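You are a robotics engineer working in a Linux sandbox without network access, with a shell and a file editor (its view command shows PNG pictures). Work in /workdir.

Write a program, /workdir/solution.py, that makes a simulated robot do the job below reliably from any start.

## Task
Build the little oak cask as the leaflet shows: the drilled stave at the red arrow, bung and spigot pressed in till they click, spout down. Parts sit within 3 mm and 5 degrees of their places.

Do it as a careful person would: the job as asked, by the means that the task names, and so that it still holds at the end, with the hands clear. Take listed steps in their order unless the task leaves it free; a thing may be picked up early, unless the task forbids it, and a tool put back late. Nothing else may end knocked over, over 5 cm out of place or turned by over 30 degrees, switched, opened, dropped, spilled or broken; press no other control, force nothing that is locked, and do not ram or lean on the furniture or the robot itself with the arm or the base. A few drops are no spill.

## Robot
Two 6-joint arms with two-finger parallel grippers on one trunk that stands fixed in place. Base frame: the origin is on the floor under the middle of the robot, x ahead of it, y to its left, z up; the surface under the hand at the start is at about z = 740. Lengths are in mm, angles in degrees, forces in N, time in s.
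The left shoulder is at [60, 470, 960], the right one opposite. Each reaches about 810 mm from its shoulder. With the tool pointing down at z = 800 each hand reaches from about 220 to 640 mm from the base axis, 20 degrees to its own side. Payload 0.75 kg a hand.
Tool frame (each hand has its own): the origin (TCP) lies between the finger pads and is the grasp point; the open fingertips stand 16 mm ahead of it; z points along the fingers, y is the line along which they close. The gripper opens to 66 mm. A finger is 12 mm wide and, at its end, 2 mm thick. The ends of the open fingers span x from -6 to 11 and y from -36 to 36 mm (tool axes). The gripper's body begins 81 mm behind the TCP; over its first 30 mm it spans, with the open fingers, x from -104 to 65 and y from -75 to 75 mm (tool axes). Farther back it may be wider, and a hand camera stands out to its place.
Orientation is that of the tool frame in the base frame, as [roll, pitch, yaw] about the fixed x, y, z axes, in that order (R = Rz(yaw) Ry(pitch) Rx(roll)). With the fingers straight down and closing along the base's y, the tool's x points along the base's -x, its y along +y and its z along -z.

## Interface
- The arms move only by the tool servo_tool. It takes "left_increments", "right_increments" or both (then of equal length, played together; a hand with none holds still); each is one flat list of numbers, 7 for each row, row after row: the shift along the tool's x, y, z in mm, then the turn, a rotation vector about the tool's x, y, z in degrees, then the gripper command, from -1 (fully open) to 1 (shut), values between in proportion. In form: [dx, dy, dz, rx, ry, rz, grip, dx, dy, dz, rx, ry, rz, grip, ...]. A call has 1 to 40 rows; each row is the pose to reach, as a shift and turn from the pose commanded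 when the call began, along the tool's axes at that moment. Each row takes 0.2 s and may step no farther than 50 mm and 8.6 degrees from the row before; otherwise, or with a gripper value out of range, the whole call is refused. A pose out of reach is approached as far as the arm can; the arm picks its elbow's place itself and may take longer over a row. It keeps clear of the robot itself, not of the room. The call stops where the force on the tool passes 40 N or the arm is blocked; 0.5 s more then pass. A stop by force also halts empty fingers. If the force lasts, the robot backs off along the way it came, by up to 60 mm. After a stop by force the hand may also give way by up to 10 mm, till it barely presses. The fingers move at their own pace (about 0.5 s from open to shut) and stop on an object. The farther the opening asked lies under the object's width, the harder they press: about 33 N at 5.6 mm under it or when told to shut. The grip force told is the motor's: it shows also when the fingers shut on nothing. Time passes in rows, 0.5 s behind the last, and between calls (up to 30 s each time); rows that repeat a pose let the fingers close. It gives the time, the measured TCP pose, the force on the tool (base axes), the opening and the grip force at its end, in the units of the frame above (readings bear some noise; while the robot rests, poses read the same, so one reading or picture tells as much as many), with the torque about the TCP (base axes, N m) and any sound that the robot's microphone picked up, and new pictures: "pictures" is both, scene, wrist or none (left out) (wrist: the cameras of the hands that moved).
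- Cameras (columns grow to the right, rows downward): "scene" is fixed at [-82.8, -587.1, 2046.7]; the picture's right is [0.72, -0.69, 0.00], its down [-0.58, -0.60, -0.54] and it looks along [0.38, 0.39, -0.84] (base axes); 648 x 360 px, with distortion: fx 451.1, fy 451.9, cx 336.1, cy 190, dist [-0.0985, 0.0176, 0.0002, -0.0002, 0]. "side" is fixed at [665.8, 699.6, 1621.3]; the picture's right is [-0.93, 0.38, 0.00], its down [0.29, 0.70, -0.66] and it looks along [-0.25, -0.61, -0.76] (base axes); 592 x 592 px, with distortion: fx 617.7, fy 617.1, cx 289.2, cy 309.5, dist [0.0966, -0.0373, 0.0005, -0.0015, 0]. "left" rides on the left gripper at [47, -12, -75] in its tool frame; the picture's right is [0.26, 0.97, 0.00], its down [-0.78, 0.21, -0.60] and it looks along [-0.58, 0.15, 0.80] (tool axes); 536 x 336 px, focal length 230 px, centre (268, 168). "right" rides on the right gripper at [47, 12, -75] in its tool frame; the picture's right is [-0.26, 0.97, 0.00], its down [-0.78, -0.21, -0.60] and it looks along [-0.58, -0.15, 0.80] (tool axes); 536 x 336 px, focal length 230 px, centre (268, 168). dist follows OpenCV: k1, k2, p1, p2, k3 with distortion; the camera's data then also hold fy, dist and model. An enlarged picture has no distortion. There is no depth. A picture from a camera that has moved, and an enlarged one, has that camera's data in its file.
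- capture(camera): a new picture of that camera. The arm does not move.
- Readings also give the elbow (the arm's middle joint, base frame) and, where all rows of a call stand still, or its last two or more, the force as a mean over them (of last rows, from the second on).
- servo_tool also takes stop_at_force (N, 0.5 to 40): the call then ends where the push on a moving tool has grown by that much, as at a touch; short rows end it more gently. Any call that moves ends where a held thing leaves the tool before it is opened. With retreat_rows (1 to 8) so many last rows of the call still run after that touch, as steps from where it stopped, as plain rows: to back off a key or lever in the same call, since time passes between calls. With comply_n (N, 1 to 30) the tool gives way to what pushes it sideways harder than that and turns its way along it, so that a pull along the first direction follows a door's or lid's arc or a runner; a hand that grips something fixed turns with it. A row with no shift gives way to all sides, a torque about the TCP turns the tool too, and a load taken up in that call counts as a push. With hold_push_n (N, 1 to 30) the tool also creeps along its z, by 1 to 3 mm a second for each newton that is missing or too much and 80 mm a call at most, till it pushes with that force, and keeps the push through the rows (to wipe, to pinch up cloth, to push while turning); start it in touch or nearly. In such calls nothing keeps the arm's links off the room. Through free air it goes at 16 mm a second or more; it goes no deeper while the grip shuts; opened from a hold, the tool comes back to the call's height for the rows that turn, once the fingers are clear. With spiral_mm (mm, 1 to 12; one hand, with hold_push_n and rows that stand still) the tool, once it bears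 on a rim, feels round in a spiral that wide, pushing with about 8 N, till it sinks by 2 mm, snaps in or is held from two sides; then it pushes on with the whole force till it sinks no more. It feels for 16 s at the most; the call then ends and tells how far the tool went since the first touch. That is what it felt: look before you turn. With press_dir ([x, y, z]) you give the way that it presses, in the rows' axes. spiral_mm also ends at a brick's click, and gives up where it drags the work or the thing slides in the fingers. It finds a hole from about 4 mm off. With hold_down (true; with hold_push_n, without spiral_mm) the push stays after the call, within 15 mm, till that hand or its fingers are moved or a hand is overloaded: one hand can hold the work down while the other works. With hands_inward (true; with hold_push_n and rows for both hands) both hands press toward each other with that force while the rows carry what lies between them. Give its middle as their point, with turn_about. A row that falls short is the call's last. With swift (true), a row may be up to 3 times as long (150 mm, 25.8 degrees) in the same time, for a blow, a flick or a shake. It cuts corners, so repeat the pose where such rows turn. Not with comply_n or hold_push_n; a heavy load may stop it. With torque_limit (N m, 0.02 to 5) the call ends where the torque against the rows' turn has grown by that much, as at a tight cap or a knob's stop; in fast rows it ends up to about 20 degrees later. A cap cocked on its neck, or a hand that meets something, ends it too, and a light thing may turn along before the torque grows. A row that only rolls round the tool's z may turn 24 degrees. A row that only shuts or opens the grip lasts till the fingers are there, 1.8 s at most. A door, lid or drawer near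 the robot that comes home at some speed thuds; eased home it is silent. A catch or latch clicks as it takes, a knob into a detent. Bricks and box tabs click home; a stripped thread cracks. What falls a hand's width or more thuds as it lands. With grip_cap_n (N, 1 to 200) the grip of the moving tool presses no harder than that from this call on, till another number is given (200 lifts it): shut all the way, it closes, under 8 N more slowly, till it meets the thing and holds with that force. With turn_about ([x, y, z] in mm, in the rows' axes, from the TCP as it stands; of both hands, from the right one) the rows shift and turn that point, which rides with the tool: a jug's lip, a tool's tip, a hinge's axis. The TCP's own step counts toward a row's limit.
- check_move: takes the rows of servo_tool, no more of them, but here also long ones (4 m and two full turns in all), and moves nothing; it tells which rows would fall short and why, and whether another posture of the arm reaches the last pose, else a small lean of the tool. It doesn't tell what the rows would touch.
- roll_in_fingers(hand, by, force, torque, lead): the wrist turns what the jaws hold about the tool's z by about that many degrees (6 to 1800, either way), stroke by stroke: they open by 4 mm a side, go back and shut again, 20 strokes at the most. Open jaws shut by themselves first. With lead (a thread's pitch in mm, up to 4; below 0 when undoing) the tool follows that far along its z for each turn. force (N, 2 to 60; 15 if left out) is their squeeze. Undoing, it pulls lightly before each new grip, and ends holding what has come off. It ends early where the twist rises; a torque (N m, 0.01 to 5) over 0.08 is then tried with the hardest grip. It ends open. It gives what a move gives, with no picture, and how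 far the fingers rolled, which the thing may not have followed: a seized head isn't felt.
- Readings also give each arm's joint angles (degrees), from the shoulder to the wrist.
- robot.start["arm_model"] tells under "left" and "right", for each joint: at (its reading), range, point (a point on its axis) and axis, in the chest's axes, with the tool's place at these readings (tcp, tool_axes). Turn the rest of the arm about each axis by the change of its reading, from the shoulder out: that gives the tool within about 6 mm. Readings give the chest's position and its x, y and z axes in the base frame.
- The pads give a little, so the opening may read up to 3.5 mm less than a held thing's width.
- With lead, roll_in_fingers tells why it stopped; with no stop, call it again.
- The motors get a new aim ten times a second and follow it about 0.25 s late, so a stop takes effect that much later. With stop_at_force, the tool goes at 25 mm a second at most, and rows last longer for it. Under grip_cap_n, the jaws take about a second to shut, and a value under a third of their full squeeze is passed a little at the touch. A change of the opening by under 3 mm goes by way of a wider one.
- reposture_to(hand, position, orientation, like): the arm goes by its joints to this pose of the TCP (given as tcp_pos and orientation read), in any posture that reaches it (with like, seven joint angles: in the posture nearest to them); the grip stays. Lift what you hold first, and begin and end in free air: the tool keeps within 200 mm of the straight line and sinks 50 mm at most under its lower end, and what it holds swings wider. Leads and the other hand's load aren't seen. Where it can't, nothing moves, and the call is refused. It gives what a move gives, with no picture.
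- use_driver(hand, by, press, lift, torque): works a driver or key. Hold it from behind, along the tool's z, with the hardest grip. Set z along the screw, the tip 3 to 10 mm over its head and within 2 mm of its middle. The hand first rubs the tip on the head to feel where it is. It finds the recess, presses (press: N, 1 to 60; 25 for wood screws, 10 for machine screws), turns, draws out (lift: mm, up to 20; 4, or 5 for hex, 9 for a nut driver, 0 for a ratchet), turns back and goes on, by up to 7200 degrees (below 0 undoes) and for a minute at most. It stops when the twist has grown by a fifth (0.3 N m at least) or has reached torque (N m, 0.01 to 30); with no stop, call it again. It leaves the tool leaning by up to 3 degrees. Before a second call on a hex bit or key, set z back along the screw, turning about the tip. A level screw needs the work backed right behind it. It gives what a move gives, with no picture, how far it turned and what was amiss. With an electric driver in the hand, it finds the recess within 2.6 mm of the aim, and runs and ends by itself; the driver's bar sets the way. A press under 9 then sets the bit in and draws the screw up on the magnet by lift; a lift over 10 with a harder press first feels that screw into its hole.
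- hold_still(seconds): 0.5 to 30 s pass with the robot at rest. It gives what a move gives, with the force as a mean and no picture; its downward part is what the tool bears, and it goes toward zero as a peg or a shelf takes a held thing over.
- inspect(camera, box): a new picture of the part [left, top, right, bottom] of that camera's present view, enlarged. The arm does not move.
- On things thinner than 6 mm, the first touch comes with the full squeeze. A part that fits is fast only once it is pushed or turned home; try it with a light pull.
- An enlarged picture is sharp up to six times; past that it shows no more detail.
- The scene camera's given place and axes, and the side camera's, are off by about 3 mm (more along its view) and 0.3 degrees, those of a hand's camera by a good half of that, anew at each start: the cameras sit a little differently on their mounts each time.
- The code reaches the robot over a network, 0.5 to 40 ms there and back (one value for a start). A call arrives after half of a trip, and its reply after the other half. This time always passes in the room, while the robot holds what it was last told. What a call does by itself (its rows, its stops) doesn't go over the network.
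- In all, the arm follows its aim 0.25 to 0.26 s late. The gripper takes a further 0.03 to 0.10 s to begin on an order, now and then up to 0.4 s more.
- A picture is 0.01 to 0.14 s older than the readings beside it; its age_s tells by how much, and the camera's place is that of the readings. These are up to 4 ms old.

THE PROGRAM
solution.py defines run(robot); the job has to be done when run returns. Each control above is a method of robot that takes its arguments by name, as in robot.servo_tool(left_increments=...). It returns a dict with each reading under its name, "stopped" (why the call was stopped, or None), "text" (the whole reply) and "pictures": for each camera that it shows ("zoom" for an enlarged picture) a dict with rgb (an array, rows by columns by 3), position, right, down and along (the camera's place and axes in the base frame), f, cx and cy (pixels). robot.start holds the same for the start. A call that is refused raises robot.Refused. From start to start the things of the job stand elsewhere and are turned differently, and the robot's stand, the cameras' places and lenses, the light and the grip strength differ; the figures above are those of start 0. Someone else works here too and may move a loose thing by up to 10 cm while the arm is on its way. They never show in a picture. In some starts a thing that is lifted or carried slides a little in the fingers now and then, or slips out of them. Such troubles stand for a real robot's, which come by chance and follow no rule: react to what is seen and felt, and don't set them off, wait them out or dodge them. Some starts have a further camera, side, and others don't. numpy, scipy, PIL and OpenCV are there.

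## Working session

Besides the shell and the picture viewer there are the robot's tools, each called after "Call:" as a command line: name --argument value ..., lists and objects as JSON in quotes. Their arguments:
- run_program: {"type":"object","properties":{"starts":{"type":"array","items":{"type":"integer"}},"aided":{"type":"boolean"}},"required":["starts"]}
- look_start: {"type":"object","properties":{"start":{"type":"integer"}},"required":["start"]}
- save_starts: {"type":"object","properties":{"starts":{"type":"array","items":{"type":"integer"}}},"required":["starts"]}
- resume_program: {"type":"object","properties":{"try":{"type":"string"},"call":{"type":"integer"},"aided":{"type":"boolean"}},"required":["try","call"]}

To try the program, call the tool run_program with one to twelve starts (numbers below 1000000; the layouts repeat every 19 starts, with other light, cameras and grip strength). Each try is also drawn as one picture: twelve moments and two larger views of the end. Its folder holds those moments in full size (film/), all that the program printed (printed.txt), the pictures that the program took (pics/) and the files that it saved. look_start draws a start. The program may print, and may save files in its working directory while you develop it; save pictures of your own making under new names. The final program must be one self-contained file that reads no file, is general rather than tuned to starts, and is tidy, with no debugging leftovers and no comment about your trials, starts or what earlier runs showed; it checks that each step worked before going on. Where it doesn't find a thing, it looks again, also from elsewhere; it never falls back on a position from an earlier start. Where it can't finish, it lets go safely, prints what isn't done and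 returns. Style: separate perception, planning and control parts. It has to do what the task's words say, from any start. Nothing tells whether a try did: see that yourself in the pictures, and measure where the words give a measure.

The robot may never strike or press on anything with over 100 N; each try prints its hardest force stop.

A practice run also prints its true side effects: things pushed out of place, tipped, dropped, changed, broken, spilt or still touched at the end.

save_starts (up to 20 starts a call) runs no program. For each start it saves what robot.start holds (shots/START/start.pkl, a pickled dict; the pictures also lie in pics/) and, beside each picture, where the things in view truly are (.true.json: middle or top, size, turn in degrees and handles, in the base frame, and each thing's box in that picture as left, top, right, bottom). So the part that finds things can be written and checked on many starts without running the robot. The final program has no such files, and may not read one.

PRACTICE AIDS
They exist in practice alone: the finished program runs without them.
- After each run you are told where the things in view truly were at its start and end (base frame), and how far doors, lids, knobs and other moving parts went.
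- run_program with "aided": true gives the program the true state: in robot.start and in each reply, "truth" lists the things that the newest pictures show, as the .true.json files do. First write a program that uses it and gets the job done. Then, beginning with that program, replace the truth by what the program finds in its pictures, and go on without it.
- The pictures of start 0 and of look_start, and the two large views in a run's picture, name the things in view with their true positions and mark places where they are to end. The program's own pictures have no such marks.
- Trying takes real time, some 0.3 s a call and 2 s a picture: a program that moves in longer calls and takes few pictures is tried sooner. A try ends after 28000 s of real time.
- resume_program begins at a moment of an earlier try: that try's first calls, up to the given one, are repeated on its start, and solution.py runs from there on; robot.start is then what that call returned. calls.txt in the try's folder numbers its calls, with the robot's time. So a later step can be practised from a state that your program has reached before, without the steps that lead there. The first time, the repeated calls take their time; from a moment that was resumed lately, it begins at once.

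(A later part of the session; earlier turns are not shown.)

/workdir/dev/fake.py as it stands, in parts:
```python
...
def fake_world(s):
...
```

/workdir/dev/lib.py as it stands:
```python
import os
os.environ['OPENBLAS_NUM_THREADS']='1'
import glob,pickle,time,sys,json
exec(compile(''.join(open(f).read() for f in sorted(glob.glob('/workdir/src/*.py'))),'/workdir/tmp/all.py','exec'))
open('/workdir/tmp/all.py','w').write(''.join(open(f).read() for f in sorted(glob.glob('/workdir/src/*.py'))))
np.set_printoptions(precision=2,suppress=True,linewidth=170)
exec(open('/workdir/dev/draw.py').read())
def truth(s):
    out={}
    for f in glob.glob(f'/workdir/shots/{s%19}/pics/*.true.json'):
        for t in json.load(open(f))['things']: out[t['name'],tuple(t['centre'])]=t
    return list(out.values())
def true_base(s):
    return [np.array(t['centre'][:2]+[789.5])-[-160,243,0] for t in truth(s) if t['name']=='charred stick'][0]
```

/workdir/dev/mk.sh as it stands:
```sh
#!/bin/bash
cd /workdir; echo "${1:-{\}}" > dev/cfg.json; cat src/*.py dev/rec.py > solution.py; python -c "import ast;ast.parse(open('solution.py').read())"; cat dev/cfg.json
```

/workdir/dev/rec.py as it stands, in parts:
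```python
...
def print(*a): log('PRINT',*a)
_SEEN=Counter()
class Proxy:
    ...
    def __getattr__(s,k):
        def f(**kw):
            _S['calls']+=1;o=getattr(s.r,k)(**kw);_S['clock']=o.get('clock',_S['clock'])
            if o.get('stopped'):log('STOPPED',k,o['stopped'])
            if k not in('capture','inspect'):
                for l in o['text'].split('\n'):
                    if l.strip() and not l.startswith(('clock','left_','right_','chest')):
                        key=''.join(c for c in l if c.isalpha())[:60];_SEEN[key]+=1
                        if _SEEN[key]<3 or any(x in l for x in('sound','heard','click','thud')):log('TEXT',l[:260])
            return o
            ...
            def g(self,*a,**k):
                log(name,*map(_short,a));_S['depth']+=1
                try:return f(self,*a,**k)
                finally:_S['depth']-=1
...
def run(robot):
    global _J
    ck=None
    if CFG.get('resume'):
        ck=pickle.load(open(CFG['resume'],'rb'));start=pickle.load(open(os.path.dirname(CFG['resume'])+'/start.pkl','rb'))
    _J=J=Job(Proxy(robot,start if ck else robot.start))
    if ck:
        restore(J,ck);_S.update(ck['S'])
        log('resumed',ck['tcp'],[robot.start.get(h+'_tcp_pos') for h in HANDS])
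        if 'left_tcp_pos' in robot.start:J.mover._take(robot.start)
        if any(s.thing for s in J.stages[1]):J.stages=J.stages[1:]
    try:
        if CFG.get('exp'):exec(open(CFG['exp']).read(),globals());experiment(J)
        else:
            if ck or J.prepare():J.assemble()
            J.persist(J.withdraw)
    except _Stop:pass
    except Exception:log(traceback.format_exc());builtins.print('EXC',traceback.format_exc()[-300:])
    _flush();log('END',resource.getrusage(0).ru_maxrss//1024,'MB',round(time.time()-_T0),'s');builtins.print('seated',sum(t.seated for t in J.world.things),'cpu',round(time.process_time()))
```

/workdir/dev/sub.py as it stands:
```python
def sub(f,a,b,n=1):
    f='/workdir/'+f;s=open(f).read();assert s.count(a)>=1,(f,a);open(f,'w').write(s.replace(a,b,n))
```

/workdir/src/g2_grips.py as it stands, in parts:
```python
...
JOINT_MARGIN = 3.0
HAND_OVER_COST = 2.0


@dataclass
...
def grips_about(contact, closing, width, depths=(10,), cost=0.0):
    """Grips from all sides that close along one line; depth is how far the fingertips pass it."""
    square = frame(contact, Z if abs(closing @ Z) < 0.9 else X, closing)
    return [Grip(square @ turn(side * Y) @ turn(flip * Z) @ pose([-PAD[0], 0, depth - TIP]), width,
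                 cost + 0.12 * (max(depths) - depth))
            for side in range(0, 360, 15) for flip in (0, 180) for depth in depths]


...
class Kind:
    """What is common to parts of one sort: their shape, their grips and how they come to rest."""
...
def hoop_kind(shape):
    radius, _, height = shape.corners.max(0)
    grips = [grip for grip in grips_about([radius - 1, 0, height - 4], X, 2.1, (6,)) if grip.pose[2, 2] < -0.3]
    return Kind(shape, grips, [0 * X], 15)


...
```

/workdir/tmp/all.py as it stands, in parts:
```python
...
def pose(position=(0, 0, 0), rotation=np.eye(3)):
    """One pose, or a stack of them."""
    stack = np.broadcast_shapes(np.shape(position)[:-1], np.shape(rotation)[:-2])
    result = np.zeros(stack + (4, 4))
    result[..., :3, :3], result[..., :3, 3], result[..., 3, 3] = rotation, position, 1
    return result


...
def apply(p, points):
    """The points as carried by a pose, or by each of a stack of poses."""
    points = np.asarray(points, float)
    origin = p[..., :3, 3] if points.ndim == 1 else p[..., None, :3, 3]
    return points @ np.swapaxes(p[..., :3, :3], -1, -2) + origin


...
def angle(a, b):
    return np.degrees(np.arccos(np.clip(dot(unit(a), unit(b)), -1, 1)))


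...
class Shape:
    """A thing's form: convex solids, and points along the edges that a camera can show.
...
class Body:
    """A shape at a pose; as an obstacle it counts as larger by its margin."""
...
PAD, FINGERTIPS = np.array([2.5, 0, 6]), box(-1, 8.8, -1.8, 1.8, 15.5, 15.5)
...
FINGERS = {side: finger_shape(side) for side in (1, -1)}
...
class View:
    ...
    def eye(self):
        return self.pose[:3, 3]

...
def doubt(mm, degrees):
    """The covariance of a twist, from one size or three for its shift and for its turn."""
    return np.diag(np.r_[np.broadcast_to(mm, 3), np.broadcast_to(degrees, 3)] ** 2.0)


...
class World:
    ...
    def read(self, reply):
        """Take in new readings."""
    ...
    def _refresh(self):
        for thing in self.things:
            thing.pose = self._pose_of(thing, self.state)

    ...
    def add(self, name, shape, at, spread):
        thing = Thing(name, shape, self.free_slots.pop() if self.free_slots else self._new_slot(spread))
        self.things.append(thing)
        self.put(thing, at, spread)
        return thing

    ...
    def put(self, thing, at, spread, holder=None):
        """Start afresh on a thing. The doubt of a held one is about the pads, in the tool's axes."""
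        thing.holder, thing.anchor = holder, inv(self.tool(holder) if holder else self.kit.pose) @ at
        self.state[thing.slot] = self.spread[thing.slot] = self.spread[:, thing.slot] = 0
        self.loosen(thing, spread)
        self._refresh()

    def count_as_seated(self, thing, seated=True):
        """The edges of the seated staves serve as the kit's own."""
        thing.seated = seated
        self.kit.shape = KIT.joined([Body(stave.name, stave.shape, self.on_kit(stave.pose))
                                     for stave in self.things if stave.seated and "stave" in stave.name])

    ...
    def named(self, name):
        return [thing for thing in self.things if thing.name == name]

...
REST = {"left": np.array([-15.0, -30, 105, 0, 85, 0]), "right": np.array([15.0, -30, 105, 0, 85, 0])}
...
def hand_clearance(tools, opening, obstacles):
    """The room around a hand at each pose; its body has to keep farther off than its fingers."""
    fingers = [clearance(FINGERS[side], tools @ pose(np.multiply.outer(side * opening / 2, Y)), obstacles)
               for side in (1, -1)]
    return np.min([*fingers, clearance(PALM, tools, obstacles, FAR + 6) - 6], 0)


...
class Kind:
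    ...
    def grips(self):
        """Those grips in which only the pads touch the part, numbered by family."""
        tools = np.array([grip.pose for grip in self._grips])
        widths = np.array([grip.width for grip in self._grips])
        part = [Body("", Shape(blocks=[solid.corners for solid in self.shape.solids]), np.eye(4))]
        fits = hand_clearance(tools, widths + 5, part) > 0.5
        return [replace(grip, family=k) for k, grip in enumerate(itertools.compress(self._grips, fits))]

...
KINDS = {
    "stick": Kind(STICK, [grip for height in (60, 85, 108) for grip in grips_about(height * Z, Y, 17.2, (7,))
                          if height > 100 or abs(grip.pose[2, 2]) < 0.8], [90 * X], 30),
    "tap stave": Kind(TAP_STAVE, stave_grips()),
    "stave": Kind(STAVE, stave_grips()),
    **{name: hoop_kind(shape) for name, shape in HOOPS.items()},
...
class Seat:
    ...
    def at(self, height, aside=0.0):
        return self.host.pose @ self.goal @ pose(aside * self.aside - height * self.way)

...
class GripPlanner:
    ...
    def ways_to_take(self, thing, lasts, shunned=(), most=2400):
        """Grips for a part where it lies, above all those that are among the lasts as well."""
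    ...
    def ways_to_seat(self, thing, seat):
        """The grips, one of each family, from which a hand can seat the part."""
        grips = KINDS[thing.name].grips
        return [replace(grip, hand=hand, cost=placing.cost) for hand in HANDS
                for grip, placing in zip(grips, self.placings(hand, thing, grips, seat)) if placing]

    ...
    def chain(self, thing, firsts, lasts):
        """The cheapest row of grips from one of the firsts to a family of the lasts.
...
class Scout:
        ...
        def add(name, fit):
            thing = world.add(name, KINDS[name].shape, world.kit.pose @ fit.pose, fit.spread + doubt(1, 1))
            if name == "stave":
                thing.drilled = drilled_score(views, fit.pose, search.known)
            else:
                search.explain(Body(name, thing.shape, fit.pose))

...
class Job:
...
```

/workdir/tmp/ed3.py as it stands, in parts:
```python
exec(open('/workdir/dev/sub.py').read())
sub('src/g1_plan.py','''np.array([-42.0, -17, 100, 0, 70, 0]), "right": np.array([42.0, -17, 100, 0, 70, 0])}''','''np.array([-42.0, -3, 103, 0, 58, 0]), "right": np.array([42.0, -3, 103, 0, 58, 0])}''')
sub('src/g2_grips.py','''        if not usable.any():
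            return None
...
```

```bash
cd /workdir; cat dev/fake.py; cat > tmp/t2.py <<'E'
exec(open('/workdir/dev/lib.py').read());exec(open('/workdir/dev/fake.py').read())
for s in range(19):
    T=truth(s);b=true_base(s)
    print(s,b.round(),' '.join(f"{t['name'][:6]}{(np.array(t['centre'])-b).round().astype(int)}" for t in {t['name']:t for t in T if 'stave' not in t['name']}.values()))
E
python tmp/t2.py
```

```text
# an offline world for a layout, from the truth (needs dev/lib.py)
def fake_world(s):
    st=pickle.load(open(f'/workdir/shots/{s}/start.pkl','rb'));w=World(st);base=true_base(s)
    w.kit.anchor=pose(base);w._refresh();T={t['name']:t for t in truth(s)};sp=doubt(1,1)
    w.joints=dict(REST)
    run=glob.glob(f'/workdir/runs/01[013]_start{s}')[0];d=pickle.load(open(run+'/v009.pkl','rb'))['things']
    w.add('leaflet',LEAFLET,w.kit.pose@inv(d[0][1])@d[1][1],sp)
    w.add('stick',STICK,w.kit.pose@pose(STICK_HOLDER),sp);w.add('spigot',SPIGOT,w.kit.pose@pose(SPIGOT_REST),sp)
    for g,t in zip(pickle.load(open(f'/workdir/dev/gt{s}.pkl','rb')),[t for t in truth(s) if 'stave' in t['name']]):
        n='tap stave' if t['name']=='tap stave' else 'stave';w.add(n,KINDS[n].shape,w.kit.pose@g,sp)
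    for n,m in [(n,n) for n in HOOPS]+[('lid','cask lid'),('bung','cork bung')]:
        if m in T:
            sh=KINDS[n].shape;R=turn(T[m]['yaw']*Z)@turn((T[m]['tilt'] if n=='bung' else 0)*X)
            w.add(n,sh,pose(np.array(T[m]['centre'])+(Z*2 if n in HOOPS and T[m]['tilt'] else 0))@R@pose(-sh.centre),sp)
    return w
def load_run(run,idx):
    V=[load_view(f'{run}/v{k:03d}.pkl') for k in idx if os.path.exists(f'{run}/v{k:03d}.pkl')]
    for v in V:
        b=inv(v.d['things'][0][1]);v.pose=b@v.pose;v.occluders=[Body(o.name,o.shape,b@o.pose) for o in v.occluders]
    return V,[Body('kit',KIT,np.eye(4)),Body('leaflet',LEAFLET,b@v.d['things'][1][1])]
0 [518. -20. 790.] iron h[  48 -386  -30] steel [-159  -95  -32] brass [-163 -315  -32] charre[-160  243   24] cask l[  82 -179  -24] cork b[-197  165  -26]
1 [568.  30. 790.] iron h[  33 -416  -30] steel [-165 -195  -32] brass [-142 -395  -32] charre[-160  243   24] cask l[  24 -227  -24] cork b[-123  187  -26]
2 [518.  30. 790.] iron h[ 122 -351  -32] steel [-117 -180  -32] brass [-149 -330  -32] charre[-160  243   24] cask l[  33 -175  -24] cork b[-220  201  -36]
3 [518. -70. 790.] iron h[  30 -365  -30] steel [-159 -165  -32] brass [-178 -372  -34] charre[-160  243   24] cask l[  36 -187  -24] cork b[-160  187  -18]
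4 [518.  30. 790.] iron h[  92 -364  -32] steel [-117 -180  -32] brass [-180 -378  -34] charre[-160  243   24] cask l[  64 -173  -24] cork b[-137  136  -28]
5 [518.  30. 790.] iron h[  61 -411  -32] steel [-117 -180  -32] brass [-165 -356  -32] charre[-160  243   24] cask l[  47 -195  -24] cork b[-160  187  -18]
6 [518.  80. 790.] iron h[  44 -395  -30] steel [-169 -141  -32] brass [-163 -316  -32] charre[-160  243   24] cask l[ -23 -164  -24] cork b[-119  219  -26]
7 [518. -70. 790.] iron h[ 106 -324  -30] steel [-175 -147  -32] brass [-146 -396  -32] charre[-160  243   24] cask l[  33 -175  -24] cork b[-221  161  -36]
8 [518.  30. 790.] iron h[  41 -424  -32] steel [-171 -174  -32] brass [-158 -340  -32] charre[-160  243   24] cask l[  12 -232  -24] cork b[-115  191  -26]
9 [468. -70. 790.] iron h[  80 -371  -30] steel [-145 -195  -32] brass [-128 -418  -32] charre[-160  243   24] cask l[  54 -183  -24] cork b[-160  187  -18]
10 [468. -20. 790.] iron h[  79 -359  -30] steel [-150 -175  -32] brass [ -88 -419  -32] charre[-160  243   24] cask l[  33 -175  -24] cork b[-160  187  -18]
11 [518.  30. 790.] iron h[  31 -415  -30] steel [-139 -169  -32] brass [-171 -406  -34] charre[-160  243   24] cask l[  33 -175  -24] cork b[-160  187  -18]
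12 [518.  30. 790.] iron h[  84 -409  -32] steel [-146 -200  -32] brass [-168 -395  -34] charre[-160  243   24] cask l[  17 -167  -24] cork b[-160  187  -18]
13 [518. -70. 790.] iron h[  66 -348  -30] steel [-151 -168  -32] brass [-132 -399  -32] charre[-160  243   24] cask l[  74 -187  -24] cork b[-225  183  -36]
14 [568. -20. 790.] iron h[  72 -388  -32] steel [-177 -119  -32] brass [-144 -351  -32] charre[-160  243   24] cask l[  -1 -162  -24] cork b[-194  150  -26]
15 [568.  30. 790.] iron h[  93 -313  -30] steel [-117 -180  -32] brass [-117 -380  -32] charre[-160  243   24] cask l[  33 -175  -24] cork b[-160  187  -18]
16 [518.  30. 790.] iron h[  62 -340  -30] steel [-117 -180  -32] brass [-162 -404  -34] charre[-160  243   24] cask l[  33 -175  -24] cork b[-193  136  -26]
17 [518. -20. 790.] iron h[  59 -320  -30] steel [-117 -180  -32] brass [-161 -341  -32] charre[-160  243   24] cask l[  25 -159  -24] cork b[-154  142  -28]
18 [518. -20. 790.] iron h[  22 -393  -30] steel [-138 -188  -32] brass [-117 -330  -32] charre[-160  243   24] cask l[  53 -216  -24] cork b[-117  173  -26]
```

```bash
cd /workdir; cat > tmp/t3.py <<'E'
exec(open('/workdir/dev/lib.py').read());exec(open('/workdir/dev/fake.py').read())
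s=1
st=pickle.load(open(f'/workdir/shots/{s}/start.pkl','rb'))
class R:start=st
J=Job(R);w=J.world;f=fake_world(s);w.kit.anchor=f.kit.anchor;w._refresh();w.joints=dict(REST)
for t in f.things[1:]:w.add(t.name,t.shape,t.pose,doubt(1,1))
for k,seat in enumerate(J.seats[:11]):
    t=[t for t in w.named(seat.name) if not t.seated][0];w.put(t,seat.at(0),doubt(.2,.2));seat.thing=t;w.count_as_seated(t)
for seat in J.seats[11:14]:
    t=w.named(seat.name)[0]
    lasts=J.grips.ways_to_seat(t,seat);print(seat.name,seat.shorts,[(g.hand[0],g.family,round(g.cost,1),g.pose[:3,2].round(2)) for g in lasts])
    ways=J.grips.ways_to_take(t,lasts);print(len(ways),Counter((g.hand,g.family) for g in ways))
    print(J.grips.chain(t,ways,lasts) is not None)
    print([(g.family,g.pose[:3,2].round(2),g.pose[:3,0].round(2)) for g in KINDS[seat.name].grips])
    w.put(t,seat.at(0),doubt(.2,.2))
E
python tmp/t3.py
```

```text
iron hoop (np.float64(118.30000000000001), np.float64(121.30000000000001), np.float64(124.30000000000001), np.float64(126.30000000000001), np.float64(127.80000000000001)) [('l', 0, np.float64(2.0), array([ 0.  , -0.71, -0.71])), ('l', 1, np.float64(2.5), array([ 0.  , -0.5 , -0.87])), ('l', 2, np.float64(2.0), array([ 0.  , -0.5 , -0.87])), ('l', 9, np.float64(2.0), array([ 0.  ,  0.5 , -0.87])), ('l', 10, np.float64(2.5), array([ 0.  ,  0.5 , -0.87])), ('l', 11, np.float64(2.0), array([ 0.  ,  0.71, -0.71])), ('r', 0, np.float64(2.0), array([ 0.  , -0.71, -0.71])), ('r', 11, np.float64(2.0), array([ 0.  ,  0.71, -0.71]))]
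142 Counter({('right', np.int64(3)): 14, ('right', np.int64(8)): 14, ('right', np.int64(5)): 14, ('right', np.int64(1)): 13, ('right', np.int64(6)): 13, ('right', np.int64(7)): 13, ('right', np.int64(10)): 13, ('right', np.int64(4)): 12, ('right', np.int64(2)): 12, ('right', np.int64(9)): 11, ('right', np.int64(0)): 7, ('right', np.int64(11)): 6})
True
[(0, array([ 0.  , -0.71, -0.71]), array([ 0.  , -0.71,  0.71])), (1, array([ 0.  , -0.5 , -0.87]), array([ 0.  ,  0.87, -0.5 ])), (2, array([ 0.  , -0.5 , -0.87]), array([ 0.  , -0.87,  0.5 ])), (3, array([ 0.  , -0.26, -0.97]), array([ 0.  ,  0.97, -0.26])), (4, array([ 0.  , -0.26, -0.97]), array([ 0.  , -0.97,  0.26])), (5, array([ 0., -0., -1.]), array([ 0.,  1., -0.])), (6, array([ 0., -0., -1.]), array([ 0., -1.,  0.])), (7, array([ 0.  ,  0.26, -0.97]), array([0.  , 0.97, 0.26])), (8, array([ 0.  ,  0.26, -0.97]), array([ 0.  , -0.97, -0.26])), (9, array([ 0.  ,  0.5 , -0.87]), array([0.  , 0.87, 0.5 ])), (10, array([ 0.  ,  0.5 , -0.87]), array([ 0.  , -0.87, -0.5 ])), (11, array([ 0.  ,  0.71, -0.71]), array([0.  , 0.71, 0.71]))]
steel hoop (np.float64(62.3), np.float64(65.3), np.float64(68.3), np.float64(70.3), np.float64(71.8)) [('l', 0, np.float64(3.1), array([ 0.  , -0.71, -0.71])), ('l', 2, np.float64(3.2), array([ 0.  , -0.5 , -0.87])), ('l', 9, np.float64(3.2), array([ 0.  ,  0.5 , -0.87])), ('l', 11, np.float64(3.1), array([ 0.  ,  0.71, -0.71])), ('r', 0, np.float64(3.1), array([ 0.  , -0.71, -0.71])), ('r', 11, np.float64(3.1), array([ 0.  ,  0.71, -0.71]))]
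143 Counter({('right', np.int64(4)): 17, ('right', np.int64(3)): 16, ('right', np.int64(7)): 16, ('right', np.int64(5)): 15, ('right', np.int64(6)): 15, ('right', np.int64(8)): 13, ('right', np.int64(0)): 11, ('right', np.int64(11)): 10, ('right', np.int64(1)): 8, ('right', np.int64(2)): 8, ('right', np.int64(10)): 6, ('right', np.int64(9)): 5, ('left', np.int64(0)): 2, ('left', np.int64(11)): 1})
True
[(0, array([ 0.  , -0.71, -0.71]), array([ 0.  , -0.71,  0.71])), (1, array([ 0.  , -0.5 , -0.87]), array([ 0.  ,  0.87, -0.5 ])), (2, array([ 0.  , -0.5 , -0.87]), array([ 0.  , -0.87,  0.5 ])), (3, array([ 0.  , -0.26, -0.97]), array([ 0.  ,  0.97, -0.26])), (4, array([ 0.  , -0.26, -0.97]), array([ 0.  , -0.97,  0.26])), (5, array([ 0., -0., -1.]), array([ 0.,  1., -0.])), (6, array([ 0., -0., -1.]), array([ 0., -1.,  0.])), (7, array([ 0.  ,  0.26, -0.97]), array([0.  , 0.97, 0.26])), (8, array([ 0.  ,  0.26, -0.97]), array([ 0.  , -0.97, -0.26])), (9, array([ 0.  ,  0.5 , -0.87]), array([0.  , 0.87, 0.5 ])), (10, array([ 0.  ,  0.5 , -0.87]), array([ 0.  , -0.87, -0.5 ])), (11, array([ 0.  ,  0.71, -0.71]), array([0.  , 0.71, 0.71]))]
brass hoop (np.float64(12.000000000000004), np.float64(15.000000000000004), np.float64(18.000000000000004), np.float64(20.000000000000004), np.float64(21.500000000000004)) [('l', 1, np.float64(3.1), array([ 0.  , -0.5 , -0.87])), ('l', 8, np.float64(3.2), array([ 0.  ,  0.5 , -0.87]))]
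150 Counter({('right', np.int64(4)): 19, ('right', np.int64(6)): 18, ('right', np.int64(8)): 18, ('right', np.int64(5)): 16, ('right', np.int64(3)): 15, ('right', np.int64(2)): 14, ('right', np.int64(0)): 13, ('right', np.int64(7)): 13, ('right', np.int64(1)): 12, ('right', np.int64(9)): 12})
False
[(0, array([ 0.  , -0.5 , -0.87]), array([ 0.  ,  0.87, -0.5 ])), (1, array([ 0.  , -0.5 , -0.87]), array([ 0.  , -0.87,  0.5 ])), (2, array([ 0.  , -0.26, -0.97]), array([ 0.  ,  0.97, -0.26])), (3, array([ 0.  , -0.26, -0.97]), array([ 0.  , -0.97,  0.26])), (4, array([ 0., -0., -1.]), array([ 0.,  1., -0.])), (5, array([ 0., -0., -1.]), array([ 0., -1.,  0.])), (6, array([ 0.  ,  0.26, -0.97]), array([0.  , 0.97, 0.26])), (7, array([ 0.  ,  0.26, -0.97]), array([ 0.  , -0.97, -0.26])), (8, array([ 0.  ,  0.5 , -0.87]), array([0.  , 0.87, 0.5 ])), (9, array([ 0.  ,  0.5 , -0.87]), array([ 0.  , -0.87, -0.5 ]))]
```

```bash
cd /workdir; cat > tmp/ed4.py <<'E'
exec(open('/workdir/dev/sub.py').read())
sub('src/g2_grips.py','''    radius, _, height = shape.corners.max(0)
    grips = [grip for grip in grips_about([radius - 1, 0, height - 4], X, 2.1, (6,)) if grip.pose[2, 2] < -0.3]
    return Kind(shape, grips, [0 * X], 15)''','''    """A hoop's wall is pinched from above; the fingers may lean along it, and reach a little way under the rim."""
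    radius, _, height = shape.corners.max(0)
    grips = [grip for grip in grips_about([radius - 1, 0, height], X, 2.1) if grip.pose[2, 2] < -0.4]
    for grip in grips:
        _, along, up = apply(grip.pose, FINGERS[1].solids[0].skin).T
        along = along[up < up.min() + HOOP_BITE]
        grip.pose = pose([0, -(along.min() + along.max()) / 2, height - HOOP_BITE - up.min()]) @ grip.pose
        grip.cost = 0.5 * (grip.pose[2, 2] > -0.6)
    return Kind(shape, grips, [0 * X], 15)''')
sub('src/g2_grips.py','HAND_OVER_COST = 2.0\n','HAND_OVER_COST = 2.0\nHOOP_BITE = 9.5\n')
E
python tmp/ed4.py; sed -i 's/^s=1/s=int(sys.argv[1])/; s/^    print(\[(g.family,g.pose.*$//' tmp/t3.py; sed -i 's/round(g.cost,1),g.pose\[:3,2\].round(2)/float(round(g.cost,1)),int(angle(g.pose[:3,2],-Z)+.5)/; s/seat.shorts,//' tmp/t3.py; python tmp/t3.py 1 | cut -c1-420; python tmp/t3.py 6 | cut -c1-420
```

```text
iron hoop [('l', 0, 1.7, 45), ('l', 1, 1.7, 45), ('l', 2, 2.4, 30), ('l', 3, 2.1, 30), ('l', 10, 2.1, 30), ('l', 11, 2.4, 30), ('l', 12, 1.7, 45), ('l', 13, 1.7, 45), ('r', 0, 1.8, 45), ('r', 1, 1.7, 45), ('r', 12, 1.7, 45), ('r', 13, 1.8, 45)]
141 Counter({('right', np.int64(4)): 14, ('right', np.int64(9)): 13, ('right', np.int64(7)): 12, ('right', np.int64(6)): 11, ('right', np.int64(5)): 11, ('right', np.int64(8)): 11, ('right', np.int64(13)): 10, ('right', np.int64(0)): 10, ('right', np.int64(2)): 10, ('right', np.int64(11)): 9, ('right', np.int64(3)): 9, ('right', np.int64(10)): 9, ('right', np.int64(12)): 6, ('right', np.int64(1)): 6})
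True
steel hoop [('l', 0, 2.9, 45), ('l', 1, 2.8, 45), ('l', 2, 3.2, 30), ('l', 3, 2.9, 30), ('l', 10, 2.9, 30), ('l', 11, 3.2, 30), ('l', 12, 2.8, 45), ('l', 13, 2.9, 45), ('r', 0, 2.9, 45), ('r', 1, 2.8, 45), ('r', 12, 2.8, 45), ('r', 13, 2.9, 45)]
138 Counter({('right', np.int64(0)): 14, ('right', np.int64(13)): 13, ('right', np.int64(1)): 12, ('right', np.int64(8)): 12, ('right', np.int64(9)): 12, ('right', np.int64(5)): 11, ('right', np.int64(12)): 10, ('right', np.int64(7)): 10, ('right', np.int64(4)): 9, ('right', np.int64(6)): 9, ('right', np.int64(10)): 9, ('right', np.int64(11)): 7, ('right', np.int64(2)): 6, ('right', np.int64(3)): 4})
True
brass hoop [('l', 0, 2.8, 45), ('l', 1, 2.8, 45), ('l', 2, 3.2, 30), ('l', 3, 2.9, 30), ('l', 10, 2.9, 30), ('l', 11, 3.2, 30), ('l', 12, 2.8, 45), ('l', 13, 2.8, 45), ('r', 0, 2.9, 45), ('r', 1, 2.8, 45), ('r', 12, 2.8, 45), ('r', 13, 2.9, 45)]
139 Counter({('right', np.int64(12)): 18, ('right', np.int64(1)): 16, ('right', np.int64(0)): 15, ('right', np.int64(13)): 15, ('right', np.int64(7)): 12, ('right', np.int64(6)): 11, ('right', np.int64(8)): 10, ('right', np.int64(5)): 10, ('right', np.int64(10)): 9, ('right', np.int64(9)): 6, ('right', np.int64(3)): 6, ('right', np.int64(11)): 4, ('right', np.int64(4)): 4, ('right', np.int64(2)): 3})
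True
iron hoop [('l', 0, 1.7, 45), ('l', 1, 1.7, 45), ('l', 2, 2.1, 30), ('l', 3, 2.1, 30), ('l', 4, 2.0, 15), ('l', 5, 2.0, 15), ('l', 8, 2.0, 15), ('l', 9, 2.0, 15), ('l', 10, 2.1, 30), ('l', 11, 2.1, 30), ('l', 12, 1.7, 45), ('l', 13, 1.7, 45), ('r', 0, 1.8, 45), ('r', 1, 1.7, 45), ('r', 12, 1.7, 45), ('r', 13, 1.9, 45)]
142 Counter({('right', np.int64(4)): 13, ('right', np.int64(9)): 13, ('right', np.int64(13)): 12, ('right', np.int64(6)): 11, ('right', np.int64(7)): 11, ('right', np.int64(5)): 11, ('right', np.int64(8)): 11, ('right', np.int64(0)): 10, ('right', np.int64(12)): 9, ('right', np.int64(2)): 9, ('right', np.int64(3)): 9, ('right', np.int64(11)): 8, ('right', np.int64(10)): 8, ('right', np.int64(1)): 7})
True
steel hoop [('l', 0, 2.9, 45), ('l', 1, 2.8, 45), ('l', 2, 2.9, 30), ('l', 3, 2.9, 30), ('l', 4, 2.9, 15), ('l', 5, 2.9, 15), ('l', 8, 2.9, 15), ('l', 9, 2.9, 15), ('l', 10, 2.9, 30), ('l', 11, 2.9, 30), ('l', 12, 2.8, 45), ('l', 13, 2.9, 45), ('r', 0, 3.0, 45), ('r', 1, 2.8, 45), ('r', 12, 2.8, 45), ('r', 13, 3.0, 45)]
208 Counter({('right', np.int64(0)): 13, ('right', np.int64(13)): 12, ('right', np.int64(8)): 12, ('right', np.int64(4)): 12, ('right', np.int64(9)): 12, ('right', np.int64(7)): 11, ('left', np.int64(9)): 10, ('right', np.int64(6)): 10, ('right', np.int64(11)): 10, ('left', np.int64(11)): 9, ('left', np.int64(4)): 9, ('left', np.int64(6)): 9, ('left', np.int64(7)): 9, ('right', np.int64(5)): 9, ('left', np.int64(5)):
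True
brass hoop [('l', 0, 2.8, 45), ('l', 1, 2.8, 45), ('l', 2, 2.8, 30), ('l', 3, 2.8, 30), ('l', 4, 2.8, 15), ('l', 5, 2.8, 15), ('l', 8, 2.8, 15), ('l', 9, 2.8, 15), ('l', 10, 2.8, 30), ('l', 11, 2.8, 30), ('l', 12, 2.8, 45), ('l', 13, 2.8, 45), ('r', 0, 3.0, 45), ('r', 1, 2.8, 45), ('r', 12, 2.8, 45), ('r', 13, 3.0, 45)]
133 Counter({('right', np.int64(13)): 16, ('right', np.int64(0)): 16, ('right', np.int64(12)): 14, ('right', np.int64(1)): 14, ('right', np.int64(3)): 9, ('right', np.int64(8)): 8, ('right', np.int64(9)): 8, ('right', np.int64(7)): 8, ('right', np.int64(5)): 7, ('right', np.int64(2)): 7, ('right', np.int64(4)): 7, ('right', np.int64(10)): 7, ('right', np.int64(11)): 6, ('right', np.int64(6)): 6})
True
```

```bash
cd /workdir; cat > tmp/ed4.py <<'E'
exec(open('/workdir/dev/sub.py').read())
sub('src/g2_grips.py','''        grip.pose = pose([0, -(along.min() + along.max()) / 2, height - HOOP_BITE - up.min()]) @ grip.pose
        grip.cost = 0.5 * (grip.pose[2, 2] > -0.6)
''','''        bulge = np.ptp(along) ** 2 / (8 * radius)
        grip.pose = pose([-bulge / 2, -(along.min() + along.max()) / 2, height - HOOP_BITE - up.min()]) @ grip.pose
        grip.width, grip.cost = grip.width + bulge, 0.3 * bulge
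''')
E
python tmp/ed4.py;  python tmp/t3.py 1 | cut -c1-620 | grep -v Counter; cat > tmp/t4.py <<'E'
exec(open('/workdir/dev/lib.py').read())
k=KINDS['brass hoop']
for g in k._grips: print(round(angle(g.pose[:3,2],-Z)),round(g.width,1),apply(g.pose,PAD).round(1),hand_clearance(g.pose[None],np.array([g.width+5]),[Body('',Shape(blocks=[s.corners for s in k.shape.solids]),np.eye(4))]))
E
python tmp/t4.py
```

```text
iron hoop [('l', 0, 2.9, 60), ('l', 1, 3.9, 60), ('l', 2, 2.1, 45), ('l', 3, 2.1, 45), ('l', 4, 2.6, 30), ('l', 5, 2.3, 30), ('l', 12, 2.3, 30), ('l', 13, 2.6, 30), ('l', 14, 2.1, 45), ('l', 15, 2.1, 45), ('l', 16, 3.9, 60), ('l', 17, 2.9, 60), ('r', 0, 2.9, 60), ('r', 1, 3.9, 60), ('r', 2, 2.2, 45), ('r', 3, 2.1, 45), ('r', 14, 2.1, 45), ('r', 15, 2.1, 45), ('r', 16, 3.9, 60), ('r', 17, 2.9, 60)]
True
steel hoop [('l', 0, 4.1, 60), ('l', 1, 5.1, 60), ('l', 2, 3.2, 45), ('l', 3, 3.3, 45), ('l', 4, 3.4, 30), ('l', 5, 3.1, 30), ('l', 12, 3.1, 30), ('l', 13, 3.4, 30), ('l', 14, 3.3, 45), ('l', 15, 3.2, 45), ('l', 16, 5.1, 60), ('l', 17, 4.1, 60), ('r', 0, 4.1, 60), ('r', 1, 5.1, 60), ('r', 2, 3.3, 45), ('r', 3, 3.3, 45), ('r', 14, 3.3, 45), ('r', 15, 3.3, 45), ('r', 16, 5.1, 60), ('r', 17, 4.1, 60)]
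True
brass hoop [('l', 0, 4.1, 60), ('l', 1, 5.2, 60), ('l', 2, 3.2, 45), ('l', 3, 3.3, 45), ('l', 4, 3.4, 30), ('l', 5, 3.1, 30), ('l', 12, 3.2, 30), ('l', 13, 3.4, 30), ('l', 14, 3.3, 45), ('l', 15, 3.2, 45), ('l', 16, 5.2, 60), ('l', 17, 4.1, 60), ('r', 0, 4.1, 60), ('r', 1, 5.2, 60), ('r', 2, 3.3, 45), ('r', 3, 3.3, 45), ('r', 14, 3.3, 45), ('r', 15, 3.3, 45), ('r', 16, 5.2, 60), ('r', 17, 4.1, 60)]
True
60 6.4 [ 54.6 -12.3  16.7] [1.53]
60 10.2 [ 52.7 -19.1  14.3] [1.38]
45 3.4 [56.  -3.1 17.7] [2.33]
45 3.6 [56.  -2.  15.7] [2.43]
30 2.8 [56.3 -1.3 17.9] [2.28]
30 2.9 [56.3  0.5 16.5] [2.34]
15 2.6 [56.5 -1.  17.3] [2.26]
15 2.6 [56.5  1.2 16.6] [2.24]
0 2.6 [56.4 -1.1 16. ] [2.29]
0 2.6 [56.4  1.1 16. ] [2.29]
15 2.6 [56.5 -1.2 16.6] [2.24]
15 2.6 [56.5  1.  17.3] [2.26]
30 2.9 [56.3 -0.5 16.5] [2.34]
30 2.8 [56.3  1.3 17.9] [2.28]
45 3.6 [56.   2.  15.7] [2.43]
45 3.4 [56.   3.1 17.7] [2.33]
60 10.2 [52.7 19.1 14.3] [1.38]
60 6.4 [54.6 12.3 16.7] [1.53]
```

```bash
cd /workdir; cat > tmp/ed5.py <<'E'
exec(open('/workdir/dev/sub.py').read())
sub('dev/rec.py',"_S['calls']+=1;o=getattr(s.r,k)(**kw);","_S['calls']+=1;t0=time.time();o=getattr(s.r,k)(**kw);_RT[k]+=time.time()-t0;_RN[k]+=1;")
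sub('dev/rec.py',"_SEEN=Counter()","_SEEN=Counter();_RT=Counter();_RN=Counter()")
sub('dev/rec.py',"round(time.time()-_T0),'s')","round(time.time()-_T0),'s',{k:(_RN[k],round(_RT[k])) for k in _RT},os.cpu_count(),cv2.getNumThreads(),{k:v for k,v in os.environ.items() if 'THREADS' in k})")
E
python tmp/ed5.py; dev/mk.sh '{"resume":"/workdir/runs/019_start0/ck0910.pkl","limit":900}'; tail -5 runs/019_start0/log.txt
```

```text
{"resume":"/workdir/runs/019_start0/ck0910.pkl","limit":900}
 908 2241.4   958  miss [3.75 1.22 0.15] tip [-0.57  1.08  3.75] rot [0.12 0.09] sd 0.31
 908 2241.4   958  drive_home
 909 2246.2   958  grip right 52.5 -> 53.2 F [1.8, 1.3, 1.8]
 910 2248.8   958  == CK lid S(0) seated 14
 910 2248.8   958  END 242 MB 4989 s
```

Call:
resume_program --try "019_start0" --call 910

```text
start 0: the program ran to its end; ended at 2248 s after 0 calls; force stops 0; side effects: none; picture: runs/020_start0/film.png
truly, at the start (base frame, mm): tap stave middle [447.0, 170.0, 836.0], turned -90.0 degrees; oak stave middle [474.0, 140.0, 776.0], turned -72.0 degrees; oak stave middle [507.0, 350.0, 758.0], turned -176.0 degrees; oak stave middle [672.0, 308.0, 755.0], turned -89.0 degrees; oak stave middle [552.0, 224.0, 836.0], turned -90.0 degrees; oak stave middle [628.0, 254.0, 763.0], turned 154.0 degrees; oak stave middle [639.0, 70.0, 753.0], turned 31.0 degrees; oak stave middle [397.0, 364.0, 756.0], turned 121.0 degrees; oak stave middle [412.0, 404.0, 764.0], turned -169.0 degrees; oak stave middle [460.0, 228.0, 774.0], turned 80.0 degrees; iron hoop middle [566.0, -406.0, 760.0], turned 19.0 degrees; steel hoop middle [359.0, -115.0, 758.0], turned 96.0 degrees; brass hoop middle [355.0, -335.0, 758.0], turned -30.0 degrees; charred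 stick middle [358.0, 223.0, 813.0], turned -90.0 degrees; cask lid middle [600.0, -199.0, 766.0], turned -16.0 degrees; cork bung middle [321.0, 145.0, 764.0], turned -43.0 degrees
truly, at the end (base frame, mm): tap stave middle [464.0, -19.0, 858.0], turned -89.0 degrees; oak stave middle [559.0, 10.0, 858.0], turned 124.0 degrees; oak stave middle [536.0, -64.0, 859.0], turned 18.0 degrees; oak stave middle [475.0, -50.0, 858.0], turned -52.0 degrees; oak stave middle [566.0, -22.0, 859.0], turned 89.0 degrees; oak stave middle [474.0, 12.0, 858.0], turned -126.0 degrees; oak stave middle [503.0, -68.0, 858.0], turned -17.0 degrees; oak stave middle [500.0, 31.0, 858.0], turned -163.0 degrees; oak stave middle [533.0, 30.0, 858.0], turned 161.0 degrees; oak stave middle [459.0, 206.0, 774.0], turned 52.0 degrees; iron hoop middle [518.0, -20.0, 819.0], turned -10.0 degrees; steel hoop middle [516.0, -18.0, 851.0], turned 91.0 degrees; brass hoop middle [516.0, -18.0, 873.0], turned 109.0 degrees; charred stick middle [518.0, -20.0, 835.0], turned 176.0 degrees; cask lid middle [519.0, -20.0, 956.0], turned -27.0 degrees; cork bung middle [321.0, 145.0, 764.0], turned -43.0 degrees
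seated 14 cpu 3
```

```bash
cd /workdir; cat runs/020_start0/log.txt | cut -c1-400; tail -3 runs/019_start0/calls.txt | cut -c1-200; wc -l runs/019_start0/calls.txt
```

```text
 910 2248.8     3  resumed [[485.5, 73.1, 955.3], [497.9, -69.0, 1013.1]] [[485.7, 73.2, 954.7], [498.5, -69.8, 1013.5]]
 910 2248.8     3  == CK lid S(0) seated 14
 910 2248.8     3  END 97 MB 2262 s {} 2 2 {'OPENBLAS_NUM_THREADS': '1', 'OMP_NUM_THREADS': '1'}
908 2244.1 s inspect
909 2246.2 s servo_tool
910 2248.8 s servo_tool
910 runs/019_start0/calls.txt
```

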